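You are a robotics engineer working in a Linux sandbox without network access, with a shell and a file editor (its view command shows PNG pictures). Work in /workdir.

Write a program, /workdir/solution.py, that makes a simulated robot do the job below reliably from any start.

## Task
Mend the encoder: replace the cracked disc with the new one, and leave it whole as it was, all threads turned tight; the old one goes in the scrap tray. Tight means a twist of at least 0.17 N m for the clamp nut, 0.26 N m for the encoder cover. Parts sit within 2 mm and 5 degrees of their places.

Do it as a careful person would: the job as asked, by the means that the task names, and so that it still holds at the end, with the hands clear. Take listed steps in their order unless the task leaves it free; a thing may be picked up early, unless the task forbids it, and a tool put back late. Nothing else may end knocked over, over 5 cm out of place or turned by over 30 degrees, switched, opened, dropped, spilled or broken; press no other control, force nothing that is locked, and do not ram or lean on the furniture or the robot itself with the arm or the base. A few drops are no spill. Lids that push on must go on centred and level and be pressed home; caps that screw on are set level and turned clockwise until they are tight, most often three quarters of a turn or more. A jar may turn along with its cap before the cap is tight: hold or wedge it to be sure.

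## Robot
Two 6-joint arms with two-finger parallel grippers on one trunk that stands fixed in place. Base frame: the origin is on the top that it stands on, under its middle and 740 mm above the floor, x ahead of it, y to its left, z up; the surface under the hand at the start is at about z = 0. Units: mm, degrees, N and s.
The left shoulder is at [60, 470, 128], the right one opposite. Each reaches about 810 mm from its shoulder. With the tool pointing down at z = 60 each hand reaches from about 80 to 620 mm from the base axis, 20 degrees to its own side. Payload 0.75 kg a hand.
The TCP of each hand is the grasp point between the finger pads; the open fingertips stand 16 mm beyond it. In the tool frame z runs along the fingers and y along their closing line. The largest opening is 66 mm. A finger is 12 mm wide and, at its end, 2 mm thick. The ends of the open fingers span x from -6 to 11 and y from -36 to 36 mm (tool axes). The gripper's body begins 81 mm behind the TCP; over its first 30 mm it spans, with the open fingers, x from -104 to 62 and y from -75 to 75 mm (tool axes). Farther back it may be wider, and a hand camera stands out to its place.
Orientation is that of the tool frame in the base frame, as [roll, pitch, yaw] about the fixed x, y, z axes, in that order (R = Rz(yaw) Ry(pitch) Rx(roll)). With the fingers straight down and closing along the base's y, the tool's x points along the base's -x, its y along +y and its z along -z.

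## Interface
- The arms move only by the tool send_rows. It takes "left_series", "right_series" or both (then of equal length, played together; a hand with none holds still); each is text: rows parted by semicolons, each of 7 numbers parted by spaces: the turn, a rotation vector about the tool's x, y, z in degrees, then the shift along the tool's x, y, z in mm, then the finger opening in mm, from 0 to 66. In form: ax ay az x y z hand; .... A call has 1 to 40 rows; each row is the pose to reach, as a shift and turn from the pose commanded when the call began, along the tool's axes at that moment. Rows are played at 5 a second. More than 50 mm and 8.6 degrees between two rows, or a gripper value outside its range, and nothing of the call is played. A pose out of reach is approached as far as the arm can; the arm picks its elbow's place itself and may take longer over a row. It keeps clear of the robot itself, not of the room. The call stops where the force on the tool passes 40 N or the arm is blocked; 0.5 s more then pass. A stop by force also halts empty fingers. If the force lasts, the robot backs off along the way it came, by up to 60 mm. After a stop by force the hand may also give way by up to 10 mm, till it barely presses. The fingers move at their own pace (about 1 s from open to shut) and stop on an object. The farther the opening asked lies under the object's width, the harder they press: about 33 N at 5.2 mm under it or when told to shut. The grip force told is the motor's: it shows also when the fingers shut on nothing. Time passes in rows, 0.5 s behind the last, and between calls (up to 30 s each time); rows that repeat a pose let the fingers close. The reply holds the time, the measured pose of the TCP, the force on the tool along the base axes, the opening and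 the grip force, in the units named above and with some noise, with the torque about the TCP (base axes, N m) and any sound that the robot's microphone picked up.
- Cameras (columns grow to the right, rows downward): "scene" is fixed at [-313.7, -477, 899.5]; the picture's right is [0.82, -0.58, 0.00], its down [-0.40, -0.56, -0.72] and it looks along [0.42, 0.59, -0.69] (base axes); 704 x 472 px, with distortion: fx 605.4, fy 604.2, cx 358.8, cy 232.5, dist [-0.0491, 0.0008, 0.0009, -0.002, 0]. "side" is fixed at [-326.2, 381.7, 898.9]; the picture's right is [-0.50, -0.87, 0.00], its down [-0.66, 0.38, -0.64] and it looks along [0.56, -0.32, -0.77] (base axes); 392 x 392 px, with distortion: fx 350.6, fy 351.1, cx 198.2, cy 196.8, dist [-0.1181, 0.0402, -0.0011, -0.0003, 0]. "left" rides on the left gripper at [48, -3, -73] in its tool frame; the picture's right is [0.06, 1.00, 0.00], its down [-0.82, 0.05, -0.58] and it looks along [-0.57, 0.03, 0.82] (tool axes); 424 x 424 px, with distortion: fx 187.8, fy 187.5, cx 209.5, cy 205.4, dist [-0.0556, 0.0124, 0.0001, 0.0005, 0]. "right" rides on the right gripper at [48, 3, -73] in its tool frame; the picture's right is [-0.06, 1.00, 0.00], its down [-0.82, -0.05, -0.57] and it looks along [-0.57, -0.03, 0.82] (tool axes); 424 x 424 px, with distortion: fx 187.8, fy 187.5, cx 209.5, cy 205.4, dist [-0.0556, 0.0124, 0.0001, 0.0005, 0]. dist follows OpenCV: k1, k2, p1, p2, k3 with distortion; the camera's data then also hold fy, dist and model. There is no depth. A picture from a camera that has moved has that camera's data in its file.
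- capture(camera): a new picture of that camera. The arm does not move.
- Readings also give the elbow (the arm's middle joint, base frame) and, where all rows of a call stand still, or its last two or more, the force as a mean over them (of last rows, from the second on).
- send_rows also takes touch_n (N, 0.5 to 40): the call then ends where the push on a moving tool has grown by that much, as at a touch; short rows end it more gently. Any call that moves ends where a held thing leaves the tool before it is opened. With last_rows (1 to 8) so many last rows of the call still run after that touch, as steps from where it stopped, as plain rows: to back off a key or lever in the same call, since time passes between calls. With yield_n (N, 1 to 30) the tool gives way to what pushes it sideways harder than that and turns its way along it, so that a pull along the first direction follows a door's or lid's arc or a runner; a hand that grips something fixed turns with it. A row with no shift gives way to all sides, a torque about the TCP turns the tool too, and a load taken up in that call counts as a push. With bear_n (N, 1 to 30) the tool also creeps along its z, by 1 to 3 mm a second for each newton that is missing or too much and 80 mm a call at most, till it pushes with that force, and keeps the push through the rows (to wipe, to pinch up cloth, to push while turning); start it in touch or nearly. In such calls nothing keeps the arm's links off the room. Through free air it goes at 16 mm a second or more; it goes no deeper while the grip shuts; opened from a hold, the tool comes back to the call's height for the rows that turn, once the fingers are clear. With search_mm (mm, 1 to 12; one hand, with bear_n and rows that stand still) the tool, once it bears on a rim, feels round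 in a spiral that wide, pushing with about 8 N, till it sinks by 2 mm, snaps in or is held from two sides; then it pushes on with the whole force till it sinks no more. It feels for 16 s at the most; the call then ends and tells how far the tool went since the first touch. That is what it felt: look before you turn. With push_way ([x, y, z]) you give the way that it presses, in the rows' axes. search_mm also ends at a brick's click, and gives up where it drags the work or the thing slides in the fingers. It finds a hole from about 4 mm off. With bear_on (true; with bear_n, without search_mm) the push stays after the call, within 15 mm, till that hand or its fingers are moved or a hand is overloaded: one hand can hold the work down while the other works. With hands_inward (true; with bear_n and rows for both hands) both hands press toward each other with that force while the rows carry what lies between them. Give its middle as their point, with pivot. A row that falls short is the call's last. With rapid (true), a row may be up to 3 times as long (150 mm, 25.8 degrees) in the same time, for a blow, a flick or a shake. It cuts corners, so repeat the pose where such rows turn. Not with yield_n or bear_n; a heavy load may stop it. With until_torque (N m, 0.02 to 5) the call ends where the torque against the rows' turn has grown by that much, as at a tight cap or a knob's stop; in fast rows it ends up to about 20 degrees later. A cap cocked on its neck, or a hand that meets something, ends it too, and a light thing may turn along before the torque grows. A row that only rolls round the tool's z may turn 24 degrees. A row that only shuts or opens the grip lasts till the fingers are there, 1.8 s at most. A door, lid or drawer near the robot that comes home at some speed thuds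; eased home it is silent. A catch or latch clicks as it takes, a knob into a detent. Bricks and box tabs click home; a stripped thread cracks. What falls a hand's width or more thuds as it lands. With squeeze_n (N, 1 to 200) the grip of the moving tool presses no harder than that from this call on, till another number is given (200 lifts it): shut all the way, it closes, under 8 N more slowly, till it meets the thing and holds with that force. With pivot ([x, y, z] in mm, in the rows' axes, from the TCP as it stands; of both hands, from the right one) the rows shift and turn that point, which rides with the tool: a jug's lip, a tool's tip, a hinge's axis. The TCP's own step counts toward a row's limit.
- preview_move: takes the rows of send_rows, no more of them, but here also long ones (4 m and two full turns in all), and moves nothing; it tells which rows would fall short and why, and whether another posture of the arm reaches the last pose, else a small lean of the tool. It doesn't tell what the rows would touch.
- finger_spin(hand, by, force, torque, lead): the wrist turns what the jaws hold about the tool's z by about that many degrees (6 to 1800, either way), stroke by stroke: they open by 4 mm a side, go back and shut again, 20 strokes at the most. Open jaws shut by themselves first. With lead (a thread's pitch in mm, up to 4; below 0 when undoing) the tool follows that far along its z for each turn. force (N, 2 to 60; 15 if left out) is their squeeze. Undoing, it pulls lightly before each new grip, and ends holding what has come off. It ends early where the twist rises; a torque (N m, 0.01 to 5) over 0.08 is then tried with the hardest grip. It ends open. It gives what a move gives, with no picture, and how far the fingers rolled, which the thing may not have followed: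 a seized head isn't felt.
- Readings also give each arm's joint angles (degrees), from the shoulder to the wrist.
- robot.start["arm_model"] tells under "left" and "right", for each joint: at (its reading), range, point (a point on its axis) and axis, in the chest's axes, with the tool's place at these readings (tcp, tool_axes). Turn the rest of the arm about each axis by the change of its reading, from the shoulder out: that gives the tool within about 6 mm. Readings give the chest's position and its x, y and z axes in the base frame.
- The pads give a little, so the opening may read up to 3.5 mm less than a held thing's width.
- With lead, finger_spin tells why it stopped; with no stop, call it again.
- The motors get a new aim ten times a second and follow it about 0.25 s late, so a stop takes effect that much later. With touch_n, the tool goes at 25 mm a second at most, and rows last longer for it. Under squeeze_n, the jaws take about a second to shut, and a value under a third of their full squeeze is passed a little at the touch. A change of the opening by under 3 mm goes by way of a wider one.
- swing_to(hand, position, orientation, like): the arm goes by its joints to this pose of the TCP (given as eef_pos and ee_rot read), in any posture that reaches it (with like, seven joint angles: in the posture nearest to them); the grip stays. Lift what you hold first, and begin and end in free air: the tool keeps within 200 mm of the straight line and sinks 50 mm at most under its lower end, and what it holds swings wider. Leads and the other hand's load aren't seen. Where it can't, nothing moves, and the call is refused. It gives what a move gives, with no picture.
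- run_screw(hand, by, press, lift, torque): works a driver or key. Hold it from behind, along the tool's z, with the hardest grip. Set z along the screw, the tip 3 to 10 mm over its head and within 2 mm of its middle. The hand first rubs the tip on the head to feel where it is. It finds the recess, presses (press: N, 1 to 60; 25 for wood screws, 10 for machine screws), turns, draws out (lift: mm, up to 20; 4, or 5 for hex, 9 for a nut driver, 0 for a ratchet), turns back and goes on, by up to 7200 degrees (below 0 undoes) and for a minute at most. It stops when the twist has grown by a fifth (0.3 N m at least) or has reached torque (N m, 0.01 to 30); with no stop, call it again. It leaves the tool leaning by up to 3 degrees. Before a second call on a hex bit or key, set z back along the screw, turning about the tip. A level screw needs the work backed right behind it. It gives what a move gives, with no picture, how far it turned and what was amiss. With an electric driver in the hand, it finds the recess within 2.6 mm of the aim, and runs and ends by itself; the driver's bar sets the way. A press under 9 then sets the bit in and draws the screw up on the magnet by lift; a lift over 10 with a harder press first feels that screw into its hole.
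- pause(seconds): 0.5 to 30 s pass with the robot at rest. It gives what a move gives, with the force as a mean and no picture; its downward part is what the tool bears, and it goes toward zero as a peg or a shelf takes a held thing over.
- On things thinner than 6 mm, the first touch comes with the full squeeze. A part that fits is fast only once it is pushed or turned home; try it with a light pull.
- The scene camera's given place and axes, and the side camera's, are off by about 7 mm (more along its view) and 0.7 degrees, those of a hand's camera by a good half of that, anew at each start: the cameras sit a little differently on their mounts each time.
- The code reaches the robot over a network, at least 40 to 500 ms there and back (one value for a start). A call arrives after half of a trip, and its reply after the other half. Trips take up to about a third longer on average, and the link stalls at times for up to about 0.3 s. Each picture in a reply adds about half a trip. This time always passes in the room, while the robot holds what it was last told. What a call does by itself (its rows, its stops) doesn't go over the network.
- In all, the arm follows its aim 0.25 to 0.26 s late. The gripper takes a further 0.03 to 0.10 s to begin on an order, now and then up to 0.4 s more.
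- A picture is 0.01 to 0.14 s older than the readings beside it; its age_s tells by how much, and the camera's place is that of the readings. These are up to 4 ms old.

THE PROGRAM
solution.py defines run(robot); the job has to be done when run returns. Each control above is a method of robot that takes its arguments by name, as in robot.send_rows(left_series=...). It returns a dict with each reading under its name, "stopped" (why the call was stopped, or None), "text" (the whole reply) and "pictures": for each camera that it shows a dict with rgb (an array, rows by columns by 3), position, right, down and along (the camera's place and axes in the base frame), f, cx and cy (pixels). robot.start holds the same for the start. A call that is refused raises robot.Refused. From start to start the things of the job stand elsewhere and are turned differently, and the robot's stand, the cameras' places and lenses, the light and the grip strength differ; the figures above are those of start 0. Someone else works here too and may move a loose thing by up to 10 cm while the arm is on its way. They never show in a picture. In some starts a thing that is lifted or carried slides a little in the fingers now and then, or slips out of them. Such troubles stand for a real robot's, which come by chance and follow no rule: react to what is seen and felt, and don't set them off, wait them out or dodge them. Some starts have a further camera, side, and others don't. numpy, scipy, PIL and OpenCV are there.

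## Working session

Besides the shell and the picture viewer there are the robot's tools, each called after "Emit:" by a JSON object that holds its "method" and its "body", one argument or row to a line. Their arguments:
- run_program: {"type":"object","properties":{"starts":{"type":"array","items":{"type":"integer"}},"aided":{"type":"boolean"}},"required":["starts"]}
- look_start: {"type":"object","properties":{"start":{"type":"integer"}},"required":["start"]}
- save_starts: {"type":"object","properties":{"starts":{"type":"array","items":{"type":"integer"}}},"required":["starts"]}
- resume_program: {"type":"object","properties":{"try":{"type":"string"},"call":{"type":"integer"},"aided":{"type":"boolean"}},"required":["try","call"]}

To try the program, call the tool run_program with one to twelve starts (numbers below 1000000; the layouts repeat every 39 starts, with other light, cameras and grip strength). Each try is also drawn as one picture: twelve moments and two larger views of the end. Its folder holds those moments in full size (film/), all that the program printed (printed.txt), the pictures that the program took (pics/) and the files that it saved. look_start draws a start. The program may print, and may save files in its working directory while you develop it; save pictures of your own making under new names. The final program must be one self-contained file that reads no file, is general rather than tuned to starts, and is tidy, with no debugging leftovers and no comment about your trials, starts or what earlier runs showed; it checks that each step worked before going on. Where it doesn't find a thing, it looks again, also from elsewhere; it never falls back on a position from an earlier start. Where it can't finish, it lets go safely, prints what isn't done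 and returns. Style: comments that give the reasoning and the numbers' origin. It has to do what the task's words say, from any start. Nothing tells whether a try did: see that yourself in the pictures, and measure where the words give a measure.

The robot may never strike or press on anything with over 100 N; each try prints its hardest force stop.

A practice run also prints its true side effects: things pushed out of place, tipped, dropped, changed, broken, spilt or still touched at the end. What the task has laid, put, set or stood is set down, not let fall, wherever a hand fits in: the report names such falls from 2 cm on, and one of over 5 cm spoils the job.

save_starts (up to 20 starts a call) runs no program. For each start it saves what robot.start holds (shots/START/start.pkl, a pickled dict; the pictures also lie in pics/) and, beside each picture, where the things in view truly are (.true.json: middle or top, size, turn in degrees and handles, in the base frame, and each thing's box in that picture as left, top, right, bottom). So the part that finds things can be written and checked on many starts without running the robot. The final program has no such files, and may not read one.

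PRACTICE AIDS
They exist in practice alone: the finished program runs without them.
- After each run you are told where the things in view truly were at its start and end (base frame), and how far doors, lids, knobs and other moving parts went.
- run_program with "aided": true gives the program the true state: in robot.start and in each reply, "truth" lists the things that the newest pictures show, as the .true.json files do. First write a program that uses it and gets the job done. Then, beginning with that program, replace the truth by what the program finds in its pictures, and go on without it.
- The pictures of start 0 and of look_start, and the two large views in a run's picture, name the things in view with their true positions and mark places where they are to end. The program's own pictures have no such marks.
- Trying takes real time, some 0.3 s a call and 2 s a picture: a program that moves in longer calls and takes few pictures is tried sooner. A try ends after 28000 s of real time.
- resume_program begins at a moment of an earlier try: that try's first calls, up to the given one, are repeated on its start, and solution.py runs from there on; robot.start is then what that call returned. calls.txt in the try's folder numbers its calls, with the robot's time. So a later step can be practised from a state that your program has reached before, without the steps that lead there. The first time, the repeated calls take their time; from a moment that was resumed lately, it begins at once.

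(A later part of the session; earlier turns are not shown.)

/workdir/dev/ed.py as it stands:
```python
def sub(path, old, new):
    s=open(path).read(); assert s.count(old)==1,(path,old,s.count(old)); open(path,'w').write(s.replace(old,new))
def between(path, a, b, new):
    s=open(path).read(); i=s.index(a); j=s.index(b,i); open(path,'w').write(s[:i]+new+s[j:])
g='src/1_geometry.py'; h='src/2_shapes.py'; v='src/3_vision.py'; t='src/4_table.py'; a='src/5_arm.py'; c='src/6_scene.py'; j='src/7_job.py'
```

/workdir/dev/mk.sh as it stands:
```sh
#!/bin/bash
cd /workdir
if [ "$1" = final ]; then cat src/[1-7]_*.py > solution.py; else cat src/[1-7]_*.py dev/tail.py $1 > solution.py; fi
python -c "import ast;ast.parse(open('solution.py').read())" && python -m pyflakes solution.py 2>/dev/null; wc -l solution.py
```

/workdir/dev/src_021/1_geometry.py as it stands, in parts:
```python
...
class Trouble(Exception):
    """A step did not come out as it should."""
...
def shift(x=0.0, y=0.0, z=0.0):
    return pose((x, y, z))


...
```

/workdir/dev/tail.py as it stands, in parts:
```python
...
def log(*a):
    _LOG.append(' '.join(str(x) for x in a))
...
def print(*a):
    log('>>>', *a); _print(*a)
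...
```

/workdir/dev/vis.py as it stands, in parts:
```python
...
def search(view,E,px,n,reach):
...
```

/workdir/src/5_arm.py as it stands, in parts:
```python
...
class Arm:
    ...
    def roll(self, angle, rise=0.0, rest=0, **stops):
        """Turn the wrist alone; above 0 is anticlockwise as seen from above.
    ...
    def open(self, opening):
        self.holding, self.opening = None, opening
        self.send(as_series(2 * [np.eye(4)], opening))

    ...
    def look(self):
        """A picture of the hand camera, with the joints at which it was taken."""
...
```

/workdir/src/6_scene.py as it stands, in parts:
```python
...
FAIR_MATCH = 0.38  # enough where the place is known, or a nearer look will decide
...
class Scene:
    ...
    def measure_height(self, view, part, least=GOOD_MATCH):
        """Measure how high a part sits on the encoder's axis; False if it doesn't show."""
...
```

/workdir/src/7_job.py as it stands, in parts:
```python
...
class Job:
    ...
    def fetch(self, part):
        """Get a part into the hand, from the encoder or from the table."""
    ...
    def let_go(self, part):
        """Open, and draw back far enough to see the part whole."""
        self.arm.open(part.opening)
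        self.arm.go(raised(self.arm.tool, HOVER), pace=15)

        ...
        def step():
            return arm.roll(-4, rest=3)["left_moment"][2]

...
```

```bash
cd /workdir && python - <<'E'
exec(open('dev/ed.py').read())
between(j,'''        twists = [step() - friction]''','''    # The steps. Each''','''        # Single readings scatter by 0.04 N m, hence the mean of three. The aim is half
        # as much again as the mark; the pads creep on the nut, so that takes many steps.
        twists, reached = [], 0.0
        while len(twists) < 20 and reached < 1.5 * part.tight:
            twists.append(step() - friction)
            reached = max(reached, sum(twists[-3:]) / 3)
        return reached

''')
between(j,'''        self.let_go(part)
        for _ in range(4):
            if scene.measure_height''','''    def back_off''','''        # With the open fingers still round the part, its height shows to 0.5 mm.
        arm.open(part.opening)
        for _ in range(4):
            if scene.measure_height(arm.look(), part, FAIR_MATCH):
                break
            arm.roll(-np.copysign(70, arm.roll_now))  # glare goes with the way of looking
        else:
            scene.lying[part] = scene.encoder @ shift(z=scene.fitted.pop(part))
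            raise Trouble(f"the {part.name} doesn't show on the encoder")
        if abs(scene.fitted[part] - part.seat) > 1.8:
            self.fetch(part)
            raise Trouble(f"the {part.name} wasn't on its seat")
        self.let_go(part)

''')
E
dev/mk.sh; grep -h "close_on" runs/02[1-5]*/log.txt | awk '{print $NF}' | grep -E '^[0-9.]+$' | sort -n | awk '{a[NR]=$1} END{print a[1],a[int(NR*.05)],a[int(NR/2)],a[NR]}'; for d in runs/02[1-5]*; do echo $d $(grep -h "unscrew/roll" $d/log.txt | awk '{print $NF}' | head -3); done
```

```text
1661 solution.py
31.1 32.2 32.9 33.9
runs/021_start1 32.4 33.1 33.3
runs/021_start2 32.8 32.9 33.6
runs/021_start3
runs/021_start4 32.5 33.2 32.9
runs/021_start5 31.0 31.9 31.9
runs/021_start6 33.2 33.1 32.3
runs/022_start5
runs/023_start1 32.4 32.6 32.8
runs/023_start10 32.3 32.3 32.5
runs/023_start3
runs/023_start4 32.7 33.2 33.1
runs/023_start6 32.1 32.7 32.8
runs/023_start7 32.5 33.2 32.6
runs/023_start8 32.5 32.8 32.8
runs/023_start9 32.2 33.1 32.8
runs/024_start4
runs/025_start1 31.8 32.5 32.8
runs/025_start10 32.3 32.7 32.3
runs/025_start11 32.1 32.3 32.6
runs/025_start12 32.9 33.1 32.4
runs/025_start13 32.4 32.3 32.7
runs/025_start14 31.9 32.5 32.3
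runs/025_start3 31.6 32.6 33.3
runs/025_start6 33.2 32.9 33.3grep: runs/022_start5/log.txt: No such file or directory
```

Emit:
{"method": "run_program", "body": {
  "starts": [3,10,11,12,15,16,17,18],
  "aided": true
}}

```text
start 3: the program ran to its end; ended at 778 s after 399 calls; force stops 0; side effects: none; picture: runs/026_start3/film.png
truly, at the start (base frame, mm): new disc middle [271.0, 126.0, 8.0], turned 97.0 degrees; encoder cover middle [175.0, 140.0, 82.0], turned -90.0 degrees; encoder scrap top [215.0, -90.0, 4.0], turned -90.0 degrees; leaflet middle [445.0, 139.0, 133.0], turned -85.0 degrees; scrap tray middle [215.0, -90.0, 12.0], turned -90.0 degrees; disc carrier middle [145.0, 340.0, 11.0], turned -90.0 degrees
truly, at the end (base frame, mm): new disc middle [175.0, 140.0, 76.0], turned 33.0 degrees; encoder cover middle [175.0, 140.0, 82.0], turned 26.0 degrees; cracked disc middle [215.0, -81.0, 12.0], turned -91.0 degrees; encoder scrap top [215.0, -90.0, 4.0], turned -90.0 degrees; disc carrier middle [145.0, 340.0, 11.0], turned -90.0 degrees; card tray left inner wall middle [145.0, -488.0, 2.0], turned to 0.0 degrees (shut 90.0, open 0.0); card tray left wall top middle [145.0, -520.0, 2.0], turned to 0.0 degrees (shut 90.0, open 0.0); blue impeller middle [50.0, -320.0, 23.0], turned -79.0 degrees; card tray left back ear middle [234.0, -558.0, 2.0], turned to 0.0 degrees (shut 90.0, open 0.0); card tray left outer wall middle [145.0, -552.0, 2.0], turned to 0.0 degrees (shut 90.0, open 0.0); leaflet middle [445.0, 139.0, 133.0], turned -85.0 degrees; card tray left front ear middle [56.0, -558.0, 2.0], turned to 0.0 degrees (shut 90.0, open 0.0); scrap tray middle [215.0, -90.0, 12.0], turned -90.0 degrees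; card tray back wall middle [236.0, -680.0, 2.0], turned to 0.0 degrees (shut 90.0, open 0.0); card tray middle [145.0, -680.0, 2.0], turned -90.0 degrees; leaflet middle [474.0, -680.0, 133.0], turned -90.0 degrees
truly, parts that move: card tray left inner wall turns from 90 (shut) to 0 (open) degrees: 0 at the start, 0 to 0 on the way, 0 at the end; card tray left back ear turns from 90 (shut) to 0 (open) degrees: 0 at the start, 0 to 0 on the way, 0 at the end; card tray left outer wall turns from 90 (shut) to 0 (open) degrees: 0 at the start, 0 to 0 on the way, 0 at the end; card tray back wall turns from 90 (shut) to 0 (open) degrees: 0 at the start, 0 to 0 on the way, 0 at the end; card tray left wall top turns from 90 (shut) to 0 (open) degrees: 0 at the start, 0 to 0 on the way, 0 at the end; card tray left front ear turns from 90 (shut) to 0 (open) degrees: 0 at the start, 0 to 0 on the way, 0 at the end
Mishap: the clamp nut is no longer where it was.
The clamp nut is turned to 0.29 N m.
The cover is turned to 0.43 N m.
Done.
calls 399 pics 83 time 777.8 cpu 20

start 10: the program ran to its end; ended at 662 s after 450 calls; force stops 0; side effects: none; picture: runs/026_start10/film.png
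truly, at the start (base frame, mm): new disc middle [40.0, 339.0, 14.0], turned 69.0 degrees; encoder cover middle [175.0, 140.0, 82.0], turned -90.0 degrees; encoder scrap top [215.0, -90.0, 4.0], turned -90.0 degrees; card tray left back ear middle [234.0, -558.0, 2.0], turned to 0.0 degrees (shut 90.0, open 0.0); card tray left inner wall middle [145.0, -488.0, 2.0], turned to 0.0 degrees (shut 90.0, open 0.0); leaflet middle [474.0, -680.0, 133.0], turned -90.0 degrees; card tray left wall top middle [145.0, -520.0, 2.0], turned to 0.0 degrees (shut 90.0, open 0.0); card tray left outer wall middle [145.0, -552.0, 2.0], turned to 0.0 degrees (shut 90.0, open 0.0); card tray back wall middle [236.0, -680.0, 2.0], turned to 0.0 degrees (shut 90.0, open 0.0); card tray middle [145.0, -680.0, 2.0], turned -90.0 degrees; disc carrier middle [38.0, 287.0, 11.0], turned -87.0 degrees; blue impeller middle [50.0, -320.0, 23.0], turned -79.0 degrees; red impeller middle [320.0, -770.0, 23.0], turned -90.0 degrees; leaflet middle [418.0, 55.0, 133.0], turned -90.0 degrees
truly, at the end (base frame, mm): new disc middle [175.0, 140.0, 76.0], turned -16.0 degrees; encoder cover middle [175.0, 140.0, 82.0], turned 21.0 degrees; cracked disc middle [211.0, -75.0, 12.0], turned -93.0 degrees; encoder scrap top [215.0, -90.0, 4.0], turned -90.0 degrees; disc carrier middle [38.0, 287.0, 11.0], turned -87.0 degrees; card tray left back ear middle [234.0, -558.0, 2.0], turned to 0.0 degrees (shut 90.0, open 0.0); card tray left inner wall middle [145.0, -488.0, 2.0], turned to 0.0 degrees (shut 90.0, open 0.0); leaflet middle [474.0, -680.0, 133.0], turned -90.0 degrees; card tray left wall top middle [145.0, -520.0, 2.0], turned to 0.0 degrees (shut 90.0, open 0.0); card tray left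 outer wall middle [145.0, -552.0, 2.0], turned to 0.0 degrees (shut 90.0, open 0.0); card tray back wall middle [236.0, -680.0, 2.0], turned to 0.0 degrees (shut 90.0, open 0.0); card tray middle [145.0, -680.0, 2.0], turned -90.0 degrees; leaflet middle [418.0, 55.0, 133.0], turned -90.0 degrees; blue impeller middle [50.0, -320.0, 23.0], turned -79.0 degrees; red impeller middle [320.0, -770.0, 23.0], turned -90.0 degrees
truly, parts that move: card tray left back ear turns from 90 (shut) to 0 (open) degrees: 0 at the start, 0 to 0 on the way, 0 at the end; card tray left inner wall turns from 90 (shut) to 0 (open) degrees: 0 at the start, 0 to 0 on the way, 0 at the end; card tray left wall top turns from 90 (shut) to 0 (open) degrees: 0 at the start, 0 to 0 on the way, 0 at the end; card tray left outer wall turns from 90 (shut) to 0 (open) degrees: 0 at the start, 0 to 0 on the way, 0 at the end; card tray back wall turns from 90 (shut) to 0 (open) degrees: 0 at the start, 0 to 0 on the way, 0 at the end
Mishap: the new disc has slid in the fingers.
Mishap: the new disc slipped out of the fingers.
The clamp nut is turned to 0.26 N m.
The cover is turned to 0.52 N m.
Done.
calls 450 pics 89 time 662.4 cpu 21

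start 11: the program ran to its end; ended at 492 s after 308 calls; force stops 0; side effects: none; picture: runs/026_start11/film.png
truly, at the start (base frame, mm): new disc middle [195.0, 267.0, 13.0], turned -113.0 degrees; encoder cover middle [175.0, 140.0, 82.0], turned -90.0 degrees; encoder scrap top [215.0, -90.0, 4.0], turned -90.0 degrees; leaflet middle [400.0, 257.0, 133.0], turned -82.0 degrees; card tray left back ear middle [234.0, -558.0, 2.0], turned to 0.0 degrees (shut 90.0, open 0.0); card tray left inner wall middle [145.0, -488.0, 2.0], turned to 0.0 degrees (shut 90.0, open 0.0); leaflet middle [474.0, -680.0, 133.0], turned -90.0 degrees; card tray left wall top middle [145.0, -520.0, 2.0], turned to 0.0 degrees (shut 90.0, open 0.0); disc carrier middle [149.0, 304.0, 11.0], turned -94.0 degrees; card tray left outer wall middle [145.0, -552.0, 2.0], turned to 0.0 degrees (shut 90.0, open 0.0); card tray back wall middle [236.0, -680.0, 2.0], turned to 0.0 degrees (shut 90.0, open 0.0); card tray middle [145.0, -680.0, 2.0], turned -90.0 degrees; blue impeller middle [50.0, -320.0, 23.0], turned -79.0 degrees; red impeller middle [320.0, -770.0, 23.0], turned -90.0 degrees
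truly, at the end (base frame, mm): new disc middle [175.0, 140.0, 76.0], turned -148.0 degrees; clamp nut middle [191.0, 67.0, 13.0], turned 114.0 degrees; encoder cover middle [27.0, 168.0, 28.0], turned -153.0 degrees; cracked disc middle [212.0, -80.0, 12.0], turned -90.0 degrees; encoder scrap top [213.0, -99.0, 4.0], turned -86.0 degrees; disc carrier middle [149.0, 304.0, 11.0], turned -94.0 degrees; leaflet middle [400.0, 257.0, 133.0], turned -82.0 degrees; card tray left back ear middle [234.0, -558.0, 2.0], turned to 0.0 degrees (shut 90.0, open 0.0); card tray left inner wall middle [145.0, -488.0, 2.0], turned to 0.0 degrees (shut 90.0, open 0.0); leaflet middle [474.0, -680.0, 133.0], turned -90.0 degrees; card tray left wall top middle [145.0, -520.0, 2.0], turned to 0.0 degrees (shut 90.0, open 0.0); card tray left outer wall middle [145.0, -552.0, 2.0], turned to 0.0 degrees (shut 90.0, open 0.0); card tray back wall middle [236.0, -680.0, 2.0], turned to 0.0 degrees (shut 90.0, open 0.0); card tray middle [145.0, -680.0, 2.0], turned -90.0 degrees; blue impeller middle [50.0, -320.0, 23.0], turned -79.0 degrees; red impeller middle [320.0, -770.0, 23.0], turned -90.0 degrees
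truly, parts that move: card tray left back ear turns from 90 (shut) to 0 (open) degrees: 0 at the start, 0 to 0 on the way, 0 at the end; card tray left inner wall turns from 90 (shut) to 0 (open) degrees: 0 at the start, 0 to 0 on the way, 0 at the end; card tray left wall top turns from 90 (shut) to 0 (open) degrees: 0 at the start, 0 to 0 on the way, 0 at the end; card tray left outer wall turns from 90 (shut) to 0 (open) degrees: 0 at the start, 0 to 0 on the way, 0 at the end; card tray back wall turns from 90 (shut) to 0 (open) degrees: 0 at the start, 0 to 0 on the way, 0 at the end
Mishap: the fingers missed the clamp nut.
Mishap: the fingers missed the clamp nut.
Mishap: the fingers missed the clamp nut.
Mishap: the fingers missed the clamp nut.
Mishap: the fingers missed the clamp nut.
Mishap: the fingers missed the clamp nut.
Mishap: the fingers missed the clamp nut.
Mishap: the fingers missed the clamp nut.
Not done: screw on the clamp nut, screw on the cover.
calls 308 pics 68 time 492.4 cpu 15

start 12: the program ran to its end; ended at 633 s after 389 calls; force stops 0; side effects: none; picture: runs/026_start12/film.png
truly, at the start (base frame, mm): new disc middle [209.0, 324.0, 17.0], turned -72.0 degrees; encoder cover middle [175.0, 140.0, 82.0], turned -90.0 degrees; encoder scrap top [215.0, -90.0, 4.0], turned -90.0 degrees; disc carrier middle [244.0, 324.0, 11.0], turned -98.0 degrees; card tray left back ear middle [234.0, -558.0, 2.0], turned to 0.0 degrees (shut 90.0, open 0.0); card tray left inner wall middle [145.0, -488.0, 2.0], turned to 0.0 degrees (shut 90.0, open 0.0); card tray left wall top middle [145.0, -520.0, 2.0], turned to 0.0 degrees (shut 90.0, open 0.0); leaflet middle [474.0, -680.0, 133.0], turned -90.0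 degrees; card tray left outer wall middle [145.0, -552.0, 2.0], turned to 0.0 degrees (shut 90.0, open 0.0); leaflet middle [422.0, 73.0, 133.0], turned -95.0 degrees; card tray back wall middle [236.0, -680.0, 2.0], turned to 0.0 degrees (shut 90.0, open 0.0); card tray left front ear middle [56.0, -558.0, 2.0], turned to 0.0 degrees (shut 90.0, open 0.0); card tray middle [145.0, -680.0, 2.0], turned -90.0 degrees; blue impeller middle [50.0, -320.0, 23.0], turned -79.0 degrees; red impeller middle [320.0, -770.0, 23.0], turned -90.0 degrees
truly, at the end (base frame, mm): new disc middle [175.0, 140.0, 76.0], turned -139.0 degrees; encoder cover middle [175.0, 140.0, 82.0], turned 23.0 degrees; cracked disc middle [214.0, -75.0, 12.0], turned -93.0 degrees; encoder scrap top [215.0, -90.0, 4.0], turned -90.0 degrees; disc carrier middle [244.0, 324.0, 11.0], turned -98.0 degrees; card tray left back ear middle [234.0, -558.0, 2.0], turned to 0.0 degrees (shut 90.0, open 0.0); card tray left inner wall middle [145.0, -488.0, 2.0], turned to 0.0 degrees (shut 90.0, open 0.0); leaflet middle [474.0, -680.0, 133.0], turned -90.0 degrees; card tray left wall top middle [145.0, -520.0, 2.0], turned to 0.0 degrees (shut 90.0, open 0.0); card tray left outer wall middle [145.0, -552.0, 2.0], turned to 0.0 degrees (shut 90.0, open 0.0); card tray back wall middle [236.0, -680.0, 2.0], turned to 0.0 degrees (shut 90.0, open 0.0); leaflet middle [422.0, 73.0, 133.0], turned -95.0 degrees; card tray left front ear middle [56.0, -558.0, 2.0], turned to 0.0 degrees (shut 90.0, open 0.0); card tray middle [145.0, -680.0, 2.0], turned -90.0 degrees; blue impeller middle [50.0, -320.0, 23.0], turned -79.0 degrees; red impeller middle [320.0, -770.0, 23.0], turned -90.0 degrees
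truly, parts that move: card tray left back ear turns from 90 (shut) to 0 (open) degrees: 0 at the start, 0 to 0 on the way, 0 at the end; card tray left inner wall turns from 90 (shut) to 0 (open) degrees: 0 at the start, 0 to 0 on the way, 0 at the end; card tray left wall top turns from 90 (shut) to 0 (open) degrees: 0 at the start, 0 to 0 on the way, 0 at the end; card tray left outer wall turns from 90 (shut) to 0 (open) degrees: 0 at the start, 0 to 0 on the way, 0 at the end; card tray back wall turns from 90 (shut) to 0 (open) degrees: 0 at the start, 0 to 0 on the way, 0 at the end; card tray left front ear turns from 90 (shut) to 0 (open) degrees: 0 at the start, 0 to 0 on the way, 0 at the end
The clamp nut is turned to 0.26 N m.
The cover is turned to 0.51 N m.
Done.
calls 389 pics 83 time 632.5 cpu 20

start 15: the program ran to its end; ended at 769 s after 406 calls; force stops 0; side effects: none; picture: runs/026_start15/film.png
truly, at the start (base frame, mm): new disc middle [226.0, 253.0, 8.0], turned 87.0 degrees; encoder cover middle [175.0, 140.0, 82.0], turned -90.0 degrees; encoder scrap top [215.0, -90.0, 4.0], turned -90.0 degrees; card tray left back ear middle [234.0, -558.0, 2.0], turned to 0.0 degrees (shut 90.0, open 0.0); leaflet middle [407.0, 229.0, 133.0], turned -90.0 degrees; card tray left inner wall middle [145.0, -488.0, 2.0], turned to 0.0 degrees (shut 90.0, open 0.0); card tray left wall top middle [145.0, -520.0, 2.0], turned to 0.0 degrees (shut 90.0, open 0.0); leaflet middle [474.0, -680.0, 133.0], turned -90.0 degrees; card tray left outer wall middle [145.0, -552.0, 2.0], turned to 0.0 degrees (shut 90.0, open 0.0); card tray back wall middle [236.0, -680.0, 2.0], turned to 0.0 degrees (shut 90.0, open 0.0); disc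 carrier middle [145.0, 340.0, 11.0], turned -90.0 degrees; card tray left front ear middle [56.0, -558.0, 2.0], turned to 0.0 degrees (shut 90.0, open 0.0); card tray middle [145.0, -680.0, 2.0], turned -90.0 degrees; blue impeller middle [50.0, -320.0, 23.0], turned -79.0 degrees; red impeller middle [320.0, -770.0, 23.0], turned -90.0 degrees
truly, at the end (base frame, mm): encoder cover middle [175.0, 140.0, 82.0], turned 23.0 degrees; cracked disc middle [214.0, -73.0, 12.0], turned -92.0 degrees; encoder scrap top [215.0, -91.0, 4.0], turned -90.0 degrees; disc carrier middle [145.0, 340.0, 11.0], turned -90.0 degrees; leaflet middle [407.0, 229.0, 133.0], turned -90.0 degrees; card tray left back ear middle [234.0, -558.0, 2.0], turned to 0.0 degrees (shut 90.0, open 0.0); card tray left inner wall middle [145.0, -488.0, 2.0], turned to 0.0 degrees (shut 90.0, open 0.0); leaflet middle [474.0, -680.0, 133.0], turned -90.0 degrees; card tray left wall top middle [145.0, -520.0, 2.0], turned to 0.0 degrees (shut 90.0, open 0.0); card tray left outer wall middle [145.0, -552.0, 2.0], turned to 0.0 degrees (shut 90.0, open 0.0); card tray back wall middle [236.0, -680.0, 2.0], turned to 0.0 degrees (shut 90.0, open 0.0); card tray left front ear middle [56.0, -558.0, 2.0], turned to 0.0 degrees (shut 90.0, open 0.0); card tray middle [145.0, -680.0, 2.0], turned -90.0 degrees; blue impeller middle [50.0, -320.0, 23.0], turned -79.0 degrees; red impeller middle [320.0, -770.0, 23.0], turned -90.0 degrees
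truly, parts that move: card tray left back ear turns from 90 (shut) to 0 (open) degrees: 0 at the start, 0 to 0 on the way, 0 at the end; card tray left inner wall turns from 90 (shut) to 0 (open) degrees: 0 at the start, 0 to 0 on the way, 0 at the end; card tray left wall top turns from 90 (shut) to 0 (open) degrees: 0 at the start, 0 to 0 on the way, 0 at the end; card tray left outer wall turns from 90 (shut) to 0 (open) degrees: 0 at the start, 0 to 0 on the way, 0 at the end; card tray back wall turns from 90 (shut) to 0 (open) degrees: 0 at the start, 0 to 0 on the way, 0 at the end; card tray left front ear turns from 90 (shut) to 0 (open) degrees: 0 at the start, 0 to 0 on the way, 0 at the end
The clamp nut is turned to 0.23 N m.
The cover is turned to 0.52 N m.
Done.
calls 406 pics 79 time 769.2 cpu 17

start 16: the program ran to its end; ended at 664 s after 394 calls; force stops 0; side effects: none; picture: runs/026_start16/film.png
truly, at the start (base frame, mm): new disc middle [136.0, 240.0, 8.0], turned -38.0 degrees; encoder cover middle [175.0, 140.0, 82.0], turned -90.0 degrees; encoder scrap top [215.0, -90.0, 4.0], turned -90.0 degrees; leaflet middle [393.0, 252.0, 133.0], turned -97.0 degrees; card tray left back ear middle [234.0, -558.0, 2.0], turned to 0.0 degrees (shut 90.0, open 0.0); card tray left inner wall middle [145.0, -488.0, 2.0], turned to 0.0 degrees (shut 90.0, open 0.0); disc carrier middle [145.0, 340.0, 11.0], turned -90.0 degrees; card tray left wall top middle [145.0, -520.0, 2.0], turned to 0.0 degrees (shut 90.0, open 0.0); leaflet middle [474.0, -680.0, 133.0], turned -90.0 degrees; card tray left outer wall middle [145.0, -552.0, 2.0], turned to 0.0 degrees (shut 90.0, open 0.0); card tray back wall middle [236.0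, -680.0, 2.0], turned to 0.0 degrees (shut 90.0, open 0.0); card tray left front ear middle [56.0, -558.0, 2.0], turned to 0.0 degrees (shut 90.0, open 0.0); card tray middle [145.0, -680.0, 2.0], turned -90.0 degrees; blue impeller middle [50.0, -320.0, 23.0], turned -79.0 degrees; red impeller middle [320.0, -770.0, 23.0], turned -90.0 degrees
truly, at the end (base frame, mm): new disc middle [175.0, 140.0, 76.0], turned -68.0 degrees; encoder cover middle [175.0, 140.0, 82.0], turned 1.0 degrees; cracked disc middle [217.0, -74.0, 12.0], turned -92.0 degrees; encoder scrap top [215.0, -90.0, 4.0], turned -90.0 degrees; disc carrier middle [145.0, 340.0, 11.0], turned -90.0 degrees; leaflet middle [393.0, 252.0, 133.0], turned -97.0 degrees; card tray left back ear middle [234.0, -558.0, 2.0], turned to 0.0 degrees (shut 90.0, open 0.0); card tray left inner wall middle [145.0, -488.0, 2.0], turned to 0.0 degrees (shut 90.0, open 0.0); card tray left wall top middle [145.0, -520.0, 2.0], turned to 0.0 degrees (shut 90.0, open 0.0); leaflet middle [474.0, -680.0, 133.0], turned -90.0 degrees; card tray left outer wall middle [145.0, -552.0, 2.0], turned to 0.0 degrees (shut 90.0, open 0.0); card tray back wall middle [236.0, -680.0, 2.0], turned to 0.0 degrees (shut 90.0, open 0.0); card tray left front ear middle [56.0, -558.0, 2.0], turned to 0.0 degrees (shut 90.0, open 0.0); card tray middle [145.0, -680.0, 2.0], turned -90.0 degrees; blue impeller middle [50.0, -320.0, 23.0], turned -79.0 degrees; red impeller middle [320.0, -770.0, 23.0], turned -90.0 degrees
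truly, parts that move: card tray left back ear turns from 90 (shut) to 0 (open) degrees: 0 at the start, 0 to 0 on the way, 0 at the end; card tray left inner wall turns from 90 (shut) to 0 (open) degrees: 0 at the start, 0 to 0 on the way, 0 at the end; card tray left wall top turns from 90 (shut) to 0 (open) degrees: 0 at the start, 0 to 0 on the way, 0 at the end; card tray left outer wall turns from 90 (shut) to 0 (open) degrees: 0 at the start, 0 to 0 on the way, 0 at the end; card tray back wall turns from 90 (shut) to 0 (open) degrees: 0 at the start, 0 to 0 on the way, 0 at the end; card tray left front ear turns from 90 (shut) to 0 (open) degrees: 0 at the start, 0 to 0 on the way, 0 at the end
The clamp nut is turned to 0.26 N m.
Mishap: the cover slipped out of the fingers.
The cover is turned to 0.45 N m.
Done.
calls 394 pics 79 time 663.7 cpu 19

start 17: the program ran to its end; ended at 831 s after 541 calls; force stops 0; side effects: none; picture: runs/026_start17/film.png
truly, at the start (base frame, mm): new disc middle [52.0, 277.0, 8.0], turned 129.0 degrees; encoder cover middle [75.0, 140.0, 82.0], turned -90.0 degrees; encoder scrap top [115.0, -90.0, 4.0], turned -90.0 degrees; leaflet middle [359.0, 238.0, 133.0], turned -91.0 degrees; leaflet middle [374.0, -680.0, 133.0], turned -90.0 degrees; card tray left back ear middle [134.0, -558.0, 2.0], turned to 0.0 degrees (shut 90.0, open 0.0); card tray left outer wall middle [45.0, -552.0, 2.0], turned to 0.0 degrees (shut 90.0, open 0.0); card tray back wall middle [136.0, -680.0, 2.0], turned to 0.0 degrees (shut 90.0, open 0.0); red impeller middle [220.0, -770.0, 23.0], turned -90.0 degrees
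truly, at the end (base frame, mm): new disc middle [75.0, 140.0, 76.0], turned 131.0 degrees; encoder cover middle [75.0, 140.0, 82.0], turned 27.0 degrees; cracked disc middle [116.0, -78.0, 12.0], turned -87.0 degrees; encoder scrap top [115.0, -90.0, 4.0], turned -90.0 degrees; leaflet middle [359.0, 238.0, 133.0], turned -91.0 degrees; leaflet middle [374.0, -680.0, 133.0], turned -90.0 degrees; disc carrier middle [-31.0, 269.0, 11.0], turned -92.0 degrees; card tray left back ear middle [134.0, -558.0, 2.0], turned to 0.0 degrees (shut 90.0, open 0.0); card tray left outer wall middle [45.0, -552.0, 2.0], turned to 0.0 degrees (shut 90.0, open 0.0); card tray back wall middle [136.0, -680.0, 2.0], turned to 0.0 degrees (shut 90.0, open 0.0); red impeller middle [220.0, -770.0, 23.0], turned -90.0 degrees
truly, parts that move: card tray left back ear turns from 90 (shut) to 0 (open) degrees: 0 at the start, 0 to 0 on the way, 0 at the end; card tray left outer wall turns from 90 (shut) to 0 (open) degrees: 0 at the start, 0 to 0 on the way, 0 at the end; card tray back wall turns from 90 (shut) to 0 (open) degrees: 0 at the start, 0 to 0 on the way, 0 at the end
Mishap: the fingers met something on their way to the clamp nut.
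Mishap: the fingers met something on their way to the clamp nut.
Mishap: the fingers met something on their way to the clamp nut.
The clamp nut is turned to 0.29 N m.
The cover is turned to 0.47 N m.
Done.
calls 541 pics 79 time 831.2 cpu 21

start 18: the program ran to its end; ended at 596 s after 374 calls; force stops 0; side effects: none; picture: runs/026_start18/film.png
truly, at the start (base frame, mm): new disc middle [57.0, 274.0, 8.0], turned 57.0 degrees; encoder cover middle [175.0, 140.0, 82.0], turned -90.0 degrees; encoder scrap top [215.0, -90.0, 4.0], turned -90.0 degrees; card tray left back ear middle [234.0, -558.0, 2.0], turned to 0.0 degrees (shut 90.0, open 0.0); card tray left inner wall middle [145.0, -488.0, 2.0], turned to 0.0 degrees (shut 90.0, open 0.0); leaflet middle [474.0, -680.0, 133.0], turned -90.0 degrees; card tray left wall top middle [145.0, -520.0, 2.0], turned to 0.0 degrees (shut 90.0, open 0.0); card tray left outer wall middle [145.0, -552.0, 2.0], turned to 0.0 degrees (shut 90.0, open 0.0); disc carrier middle [145.0, 340.0, 11.0], turned -90.0 degrees; card tray back wall middle [236.0, -680.0, 2.0], turned to 0.0 degrees (shut 90.0, open 0.0); leaflet middle [438.0, 91.0, 133.0], turned -81.0 degrees; card tray left front ear middle [56.0, -558.0, 2.0], turned to 0.0 degrees (shut 90.0, open 0.0); card tray middle [145.0, -680.0, 2.0], turned -90.0 degrees; blue impeller middle [50.0, -320.0, 23.0], turned -79.0 degrees; red impeller middle [320.0, -770.0, 23.0], turned -90.0 degrees
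truly, at the end (base frame, mm): new disc middle [175.0, 140.0, 76.0], turned 76.0 degrees; encoder cover middle [175.0, 140.0, 82.0], turned 22.0 degrees; cracked disc middle [217.0, -78.0, 12.0], turned -89.0 degrees; encoder scrap top [215.0, -90.0, 4.0], turned -90.0 degrees; disc carrier middle [145.0, 340.0, 11.0], turned -90.0 degrees; card tray left back ear middle [234.0, -558.0, 2.0], turned to 0.0 degrees (shut 90.0, open 0.0); card tray left inner wall middle [145.0, -488.0, 2.0], turned to 0.0 degrees (shut 90.0, open 0.0); leaflet middle [474.0, -680.0, 133.0], turned -90.0 degrees; card tray left wall top middle [145.0, -520.0, 2.0], turned to 0.0 degrees (shut 90.0, open 0.0); card tray left outer wall middle [145.0, -552.0, 2.0], turned to 0.0 degrees (shut 90.0, open 0.0); card tray back wall middle [236.0, -680.0, 2.0], turned to 0.0 degrees (shut 90.0, open 0.0); leaflet middle [438.0, 91.0, 133.0], turned -81.0 degrees; card tray left front ear middle [56.0, -558.0, 2.0], turned to 0.0 degrees (shut 90.0, open 0.0); card tray middle [145.0, -680.0, 2.0], turned -90.0 degrees; blue impeller middle [50.0, -320.0, 23.0], turned -79.0 degrees; red impeller middle [320.0, -770.0, 23.0], turned -90.0 degrees
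truly, parts that move: card tray left back ear turns from 90 (shut) to 0 (open) degrees: 0 at the start, 0 to 0 on the way, 0 at the end; card tray left inner wall turns from 90 (shut) to 0 (open) degrees: 0 at the start, 0 to 0 on the way, 0 at the end; card tray left wall top turns from 90 (shut) to 0 (open) degrees: 0 at the start, 0 to 0 on the way, 0 at the end; card tray left outer wall turns from 90 (shut) to 0 (open) degrees: 0 at the start, 0 to 0 on the way, 0 at the end; card tray back wall turns from 90 (shut) to 0 (open) degrees: 0 at the start, 0 to 0 on the way, 0 at the end; card tray left front ear turns from 90 (shut) to 0 (open) degrees: 0 at the start, 0 to 0 on the way, 0 at the end
The clamp nut is turned to 0.28 N m.
The cover is turned to 0.50 N m.
Done.
calls 374 pics 78 time 596.2 cpu 17
```

```bash
cd /workdir && grep -n "truth clamp nut\|===\|>>>\|truth scrap" runs/026_start11/log.txt | cut -c1-150 | tail -75 | head -60
```

```text
177:   truth clamp nut [175.0, 140.0, 99.0] tilt 0 yaw -37.0
183:   truth clamp nut [175.0, 140.0, 99.0] tilt 0 yaw -38.0
185:   truth clamp nut [175.0, 140.0, 100.0] tilt 0 yaw -99.0
187:   truth clamp nut [175.0, 140.0, 100.0] tilt 0 yaw -98.0
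193:   truth clamp nut [175.0, 140.0, 100.0] tilt 0 yaw -99.0
195:   truth clamp nut [175.0, 140.0, 101.0] tilt 0 yaw -160.0
197:   truth clamp nut [175.0, 140.0, 101.0] tilt 0 yaw -159.0
208:   truth clamp nut [175.0, 140.0, 101.0] tilt 1 yaw 140.0
210:   truth clamp nut [174.0, 140.0, 105.0] tilt 1 yaw 140.0
212:=== lift clamp nut [ 0.   0.  18.5] (call 115)
213:   truth clamp nut [174.0, 140.0, 122.0] tilt 1 yaw 140.0
215:   truth clamp nut [174.0, 140.0, 162.0] tilt 1 yaw 140.0
219:=== set_aside clamp nut (call 118)
220:   truth clamp nut [174.0, 140.0, 163.0] tilt 1 yaw 140.0
221:=== set_down clamp nut [144.    12.    -1.41] 0 0.0 (call 119)
222:   truth clamp nut [175.0, 138.0, 164.0] tilt 1 yaw -8.0
224:   truth clamp nut [145.0, 19.0, 163.0] tilt 1 yaw -18.0
227:   truth clamp nut [148.0, 16.0, 55.0] tilt 1 yaw -17.0
231:   truth clamp nut [148.0, 20.0, 52.0] tilt 5 yaw -17.0
233:   truth clamp nut [149.0, 17.0, 55.0] tilt 5 yaw -17.0
236:   truth clamp nut [148.0, 17.0, 10.0] tilt 5 yaw -17.0
238:   truth clamp nut [149.0, 15.0, 10.0] tilt 4 yaw -17.0
240:   truth clamp nut [148.0, 16.0, 10.0] tilt 0 yaw -17.0
244:=== scrap old disc (call 130)
245:=== fetch old disc (call 130)
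262:=== lift old disc [ 3.   0.  21.5] (call 139)
276:=== set_down old disc [209.74 -75.78   2.59] 0 (call 146)
301:=== fetch new disc (call 160)
306:=== pick_up new disc  (call 163)
313:=== lift new disc [ 3.   0.  21.5] (call 169)
320:=== put_on new disc (call 172)
372:=== fetch clamp nut (call 196)
379:=== pick_up clamp nut  (call 200)
390:   truth clamp nut [149.0, 15.0, 10.0] tilt 0 yaw -17.0
392:=== lift clamp nut [ 0.   0.  18.5] (call 209)
393:   truth clamp nut [148.0, 18.0, 30.0] tilt 1 yaw -17.0
395:   truth clamp nut [147.0, 19.0, 163.0] tilt 1 yaw -17.0
399:=== put_on clamp nut (call 212)
400:   truth clamp nut [147.0, 14.0, 167.0] tilt 1 yaw 129.0
402:   truth clamp nut [173.0, 137.0, 168.0] tilt 6 yaw 141.0
404:   truth clamp nut [174.0, 139.0, 166.0] tilt 5 yaw 140.0
407:   truth clamp nut [175.0, 137.0, 155.0] tilt 5 yaw 140.0
412:   truth clamp nut [176.0, 138.0, 123.0] tilt 0 yaw 140.0
417:   truth clamp nut [174.0, 137.0, 112.0] tilt 0 yaw 140.0
419:   truth clamp nut [175.0, 139.0, 112.0] tilt 1 yaw 140.0
424:   truth clamp nut [175.0, 139.0, 105.0] tilt 5 yaw 140.0
426:   truth clamp nut [175.0, 137.0, 105.0] tilt 6 yaw 139.0
428:   truth clamp nut [204.0, 29.0, 15.0] tilt 109 yaw 109.0
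429:   truth scrap tray [213.0, -99.0, 12.0] tilt 0 yaw -86.0
431:=== screw_home clamp nut (call 225)
432:   truth clamp nut [191.0, 67.0, 13.0] tilt 90 yaw 114.0
442:>>> Mishap: the fingers missed the clamp nut.
443:=== back_off (call 231)
447:=== screw_home clamp nut (call 234)
459:>>> Mishap: the fingers missed the clamp nut.
460:=== back_off (call 240)
464:=== screw_home clamp nut (call 243)
478:>>> Mishap: the fingers missed the clamp nut.
479:=== back_off (call 250)
483:=== screw_home clamp nut (call 253)
```

```bash
cd /workdir && sed -n '399,462p' runs/026_start11/log.txt | sed -e 's/ 0\.000/ 0/g' | cut -c1-260
```

```text
=== put_on clamp nut (call 212)
   truth clamp nut [147.0, 14.0, 167.0] tilt 1 yaw 129.0
c213 t352.7 travel/roll/send n8 [0 0 -147.285 0 0 -0.000 0.0]  [147.3, 12.6, 178.6] q6 149.0 F [0.4, -1.0, -2.7] Mz -0.06 w 23.8 33.2  
   truth clamp nut [173.0, 137.0, 168.0] tilt 6 yaw 141.0
c214 t355.1 move/go/send n9 [0.291 4.955 -10.998 -128.275 15.610 5.595 0]  [174.0, 136.7, 177.9] q6 149.8 F [2.2, -4.6, 0.0] Mz -0.03 w 23.8 33.8  
   truth clamp nut [174.0, 139.0, 166.0] tilt 5 yaw 140.0
c215 t356.3 move/go/send n3 [0.047 -0.983 0.717 0.668 -2.790 3.184 0]  [175.1, 139.1, 176.5] q6 149.5 F [-1.0, 3.4, -2.3] Mz 0.06 w 23.8 33.1  
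      move miss [-0.81  0.81 -3.42] tilt 0.42 within 6.0
   truth clamp nut [175.0, 137.0, 155.0] tilt 5 yaw 140.0
c216 t357.5 move/go/send n3 [-0.449 -0.821 0.135 -2.456 0.848 15.878 0]  [176.0, 137.2, 165.4] q6 149.4 F [0.5, -1.2, 1.9] Mz 0.04 w 23.8 32.9  
      move miss [ 0.57 -0.42 -0.97] tilt 0.39 within 6.0
   fit p51 see_encoder HOUS m=0.96 at [172.28 133.4   -0.31] d [-1.24 -0.85  0.36] rot [-0.24  0.19 -0.08] tilt 0.3
      in hand p51 clamp nut True [ 0.85  0.15 17.9 ] [-0.18  0.09  0.  ] 0.92 0.93 0.70 0.47 0.59 0.51 0.29 0.48 0.24 0.92 0.92 0.73 0.47 0.49
   truth clamp nut [176.0, 138.0, 123.0] tilt 0 yaw 140.0
c218 t359.3 move/go/send n4 [0.018 -4.744 0.244 -0.205 2.883 31.500 0]  [176.3, 136.3, 133.9] q6 151.1 F [-0.3, -0.5, 2.0] Mz -0.04 w 23.8 33.0  
      move miss [ 0.2  -0.7   0.07] tilt 0.16 within 2
   fit p52 see_encoder HOUS m=0.95 at [172.32 133.7   -0.69] d [ 0.04  0.29 -0.38] rot [-0.06  0.13 -0.14] tilt 0.1
      in hand p52 clamp nut True [ 0.69  0.1  18.09] [ 0.06 -0.07  0.  ] 0.83 0.66 0.69 0.39 0.61 0.53 0.28 0.43 0.21 0.81 0.66 0.69 0.39 0.52
   truth clamp nut [174.0, 137.0, 112.0] tilt 0 yaw 140.0
c220 t360.9 move/go/send n3 [-0.464 -0.030 -0.438 -0.537 -0.101 10.736 0]  [174.9, 135.7, 122.8] q6 151.2 F [0.1, -0.1, 2.2] Mz -0.07 w 23.8 33.1  
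   truth clamp nut [175.0, 139.0, 112.0] tilt 1 yaw 140.0
c221 t362.1 move/go/send n3 [0.564 0.559 0.082 -1.251 -0.605 -6.663 0]  [175.4, 137.0, 122.5] q6 151.5 F [1.3, -5.0, 0.2] Mz 0.07 w 23.8 33.2  
      move miss [-0.69  0.27  1.27] tilt 0.23 within 0.8
   fit p53 see_encoder HOUS m=0.92 at [172.05 133.77  -0.67] d [-0.27  0.07  0.02] rot [-0.07  0.13 -0.13] tilt 0.1
      in hand p53 clamp nut True [ 0.82  0.07 17.96] [-0.07  0.14 -0.  ] 0.80 0.63 0.68 0.33 0.59 0.70 0.30 0.31 0.21 0.79 0.62 0.68 0.35 0.46
   truth clamp nut [175.0, 139.0, 105.0] tilt 5 yaw 140.0
c223 t364.3 lower/go/send n8 [-0.183 -0.755 0.975 1.470 2.193 22.028 0] {'touch_n': 8} [175.4, 137.4, 115.2] q6 151.4 F [-0.5, 1.5, -0.6] Mz 0.02 w 23.8 33.1 stopped in row 5 (left hand): the force on the tool changed by as much as was asked; the commanded pos
   truth clamp nut [175.0, 137.0, 105.0] tilt 6 yaw 139.0
c224 t365.8 lower/go/send n5 [-0.027 0.427 0.082 1.564 0.730 7.790 0] {'touch_n': 8} [176.1, 135.3, 114.8] q6 151.1 F [-1.1, 0.8, 0.8] Mz 0.01 w 23.8 33.3 stopped in row 4 (left hand): the force on the tool changed by as much as was asked; the commanded pose n
   truth clamp nut [204.0, 29.0, 15.0] tilt 109 yaw 109.0
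   truth scrap tray [213.0, -99.0, 12.0] tilt 0 yaw -86.0
c225 t366.9 put_on/open/send n2 [0.000 0 0 0 0 0 40.000]  [176.1, 135.3, 114.8] q6 151.1 F [-0.7, 0.7, 0.8] Mz 0.02 w 39.8 0.0  
=== screw_home clamp nut (call 225)
   truth clamp nut [191.0, 67.0, 13.0] tilt 90 yaw 114.0
c226 t367.9 surround_fitted/open/send n2 [0.000 0 0 0 0 0 40.000]  [176.1, 135.3, 114.8] q6 151.1 F [0.0, -0.5, 0.8] Mz 0.04 w 39.8 0.1  
   fit p54 see_encoder HOUS m=0.91 at [171.98 133.9   -0.35] d [-0.06  0.13  0.32] rot [-0.19  0.15 -0.14] tilt 0.2
   fit p54 measure_height NUT m=0.05 at [172.22 134.15  85.9 ] d [-0.   -0.06 -5.45] rot [ 0.03 -0.   -0.  ] tilt 0.2
      height clamp nut 91.70 False
c228 t369.3 move/go/send n3 [-0.051 0.306 -1.075 -2.329 -1.564 -0.421 40.000]  [176.7, 135.8, 114.8] q6 151.3 F [0.9, -1.8, -0.2] Mz -0.08 w 39.8 0.0  
c229 t370.5 move/go/send n3 [-0.220 -0.174 1.161 1.276 3.965 2.761 40.000]  [176.4, 135.7, 113.5] q6 151.3 F [1.6, -3.6, 2.3] Mz 0.02 w 39.8 0.0  
c230 t371.7 move/go/send n3 [-0.200 -0.235 0.242 -0.714 1.879 -0.328 40.000]  [174.7, 136.3, 113.4] q6 151.3 F [0.9, -2.4, 0.1] Mz 0.04 w 39.8 0.1  
      move miss [-0.3   0.3  -0.19] tilt 0.17 within 1.2
c231 t373.6 screw_home/close_on/send n3 [0.000 0 0 0 0 0 0]  [175.1, 136.5, 113.0] q6 151.3 F [2.3, -5.1, 0.9] Mz 0.05 w 7.2 33.0  
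>>> Mishap: the fingers missed the clamp nut.
=== back_off (call 231)
c232 t375.2 back_off/open/send n2 [0.000 0 0 0 0 0 23.200]  [175.1, 136.5, 113.0] q6 151.3 F [-1.0, -0.1, -0.1] Mz 0.04 w 23.2 0.1  
c233 t377.2 back_off/go/send n7 [0.953 1.395 -0.494 2.225 -2.490 -54.393 23.200]  [174.8, 137.2, 160.6] q6 151.1 F [-0.3, 0.6, -3.3] Mz 0.04 w 23.2 0.0  
c234 t378.4 back_off/go/send n3 [0.116 0.191 -0.128 -0.460 -0.010 -15.397 23.200]  [174.7, 138.8, 175.1] q6 151.1 F [0.2, 0.1, -2.9] Mz -0.08 w 23.2 0.0  
=== screw_home clamp nut (call 234)
c235 t379.8 surround_fitted/open/send n2 [0.000 0 0 0 0 0 40.000]  [174.4, 138.6, 176.6] q6 151.3 F [0.0, 1.1, -3.7] Mz -0.07 w 40.2 0.1  
c236 t381.0 move/go/send n3 [-0.797 -1.491 0.504 -0.967 0.988 24.436 40.000]  [174.7, 135.2, 163.2] q6 151.2 F [0.1, -1.1, 2.0] Mz 0.05 w 40.2 0.0  
      move miss [ 1.45  0.06 -4.98] tilt 0.87 within 6.0
   fit p55 see_encoder HOUS m=0.98 at [172.14 133.48  -1.35] d [ 0.16 -0.42 -1.  ] rot [-0.2   0.08 -0.09] tilt 0.2
   fit p55 measure_height NUT m=0.14 at [172.19 133.57  75.7 ] d [ -0.09  -0.23 -14.65] rot [ 0.11 -0.04  0.  ] tilt 0.1
      height clamp nut 91.70 False
c238 t386.2 lower/go/send n22 [-0.277 -0.810 -0.217 -2.506 -1.429 50.881 40.000] {'touch_n': 8} [175.0, 136.2, 111.8] q6 151.1 F [0.1, -0.8, 2.2] Mz 0.04 w 40.2 0.1  
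   fit p56 see_encoder HOUS m=0.90 at [171.89 134.05  -0.54] d [-0.25  0.57  0.81] rot [-0.11  0.16 -0.16] tilt 0.2
   fit p56 measure_height NUT m=0.03 at [172.12 134.25  93.38] d [-0.02  0.03  2.22] rot [-0.02 -0.01 -0.  ] tilt 0.2
      height clamp nut 91.70 False
c240 t388.0 screw_home/close_on/send n3 [0.000 0 0 0 0 0 0]  [175.2, 136.4, 111.5] q6 151.1 F [0.5, -0.7, 5.4] Mz 0.03 w 7.2 33.1  
>>> Mishap: the fingers missed the clamp nut.
=== back_off (call 240)
c241 t390.0 back_off/open/send n2 [0.000 0 0 0 0 0 23.200]  [175.2, 136.4, 111.5] q6 151.1 F [1.0, 0.0, 0.5] Mz -0.01 w 23.2 0.1  
c242 t392.0 back_off/go/send n7 [0.808 1.253 -0.408 1.262 -1.949 -55.282 23.200]  [175.9, 138.4, 155.6] q6 151.3 F [0.9, 0.7, -3.0] Mz -0.03 w 23.2 0.0  
```

```bash
cd /workdir && cat > dev/puton.py <<'E'
import sys,glob,re
name=sys.argv[1]; tn={'nut':'clamp nut','disc':'new disc','cover':'encoder cover'}[name]; pn={'nut':'clamp nut','disc':'new disc','cover':'cover'}[name]
for d in sorted(sum([glob.glob(f'/workdir/runs/{p}_start*') for p in sys.argv[2:]],[])):
    try: L=open(d+'/log.txt').read().split('\n')
    except: continue
    on=False
    for l in L:
        if l.startswith('=== put_on '+pn): on=True; out=[]; last=None; low=False; miss=None; hold=None; continue
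        if not on: continue
        if l.startswith('===') or l.startswith('>>>'):
            print(d.split('/')[-1].replace('start',''), *out, l[:30] if l[0]=='>' else ''); on=False; continue
        m=re.search('truth '+tn+r' \[(.*)\] tilt (\S+)',l)
        if m: last='('+m[1].replace('.0','').replace(' ','')+' t'+m[2]+')'; continue
        m=re.search(r'in hand \S+ .* (True|False) \[(.*?)\]',l)
        if m: hold=m[2]
        m=re.search(r'c\d+ t\S+ (\S+) ',l)
        if m:
            if 'lower' in m[1] or 'feel' in m[1] or 'open' in m[1]:
                if not low: out.append('hold '+' '.join(hold.split())+' pre'+prev)
                low=True; out.append(m[1].split('/')[-2][0].upper()+('!' if 'stopped' in l else '')+last)
            prev=last
E
python dev/puton.py nut 021 023 025 026
```

```text
Traceback (most recent call last):
  File "/workdir/dev/puton.py", line 19, in <module>
    if not low: out.append('hold '+' '.join(hold.split())+' pre'+prev)
                                            ^^^^^^^^^^
AttributeError: 'NoneType' object has no attribute 'split'
```

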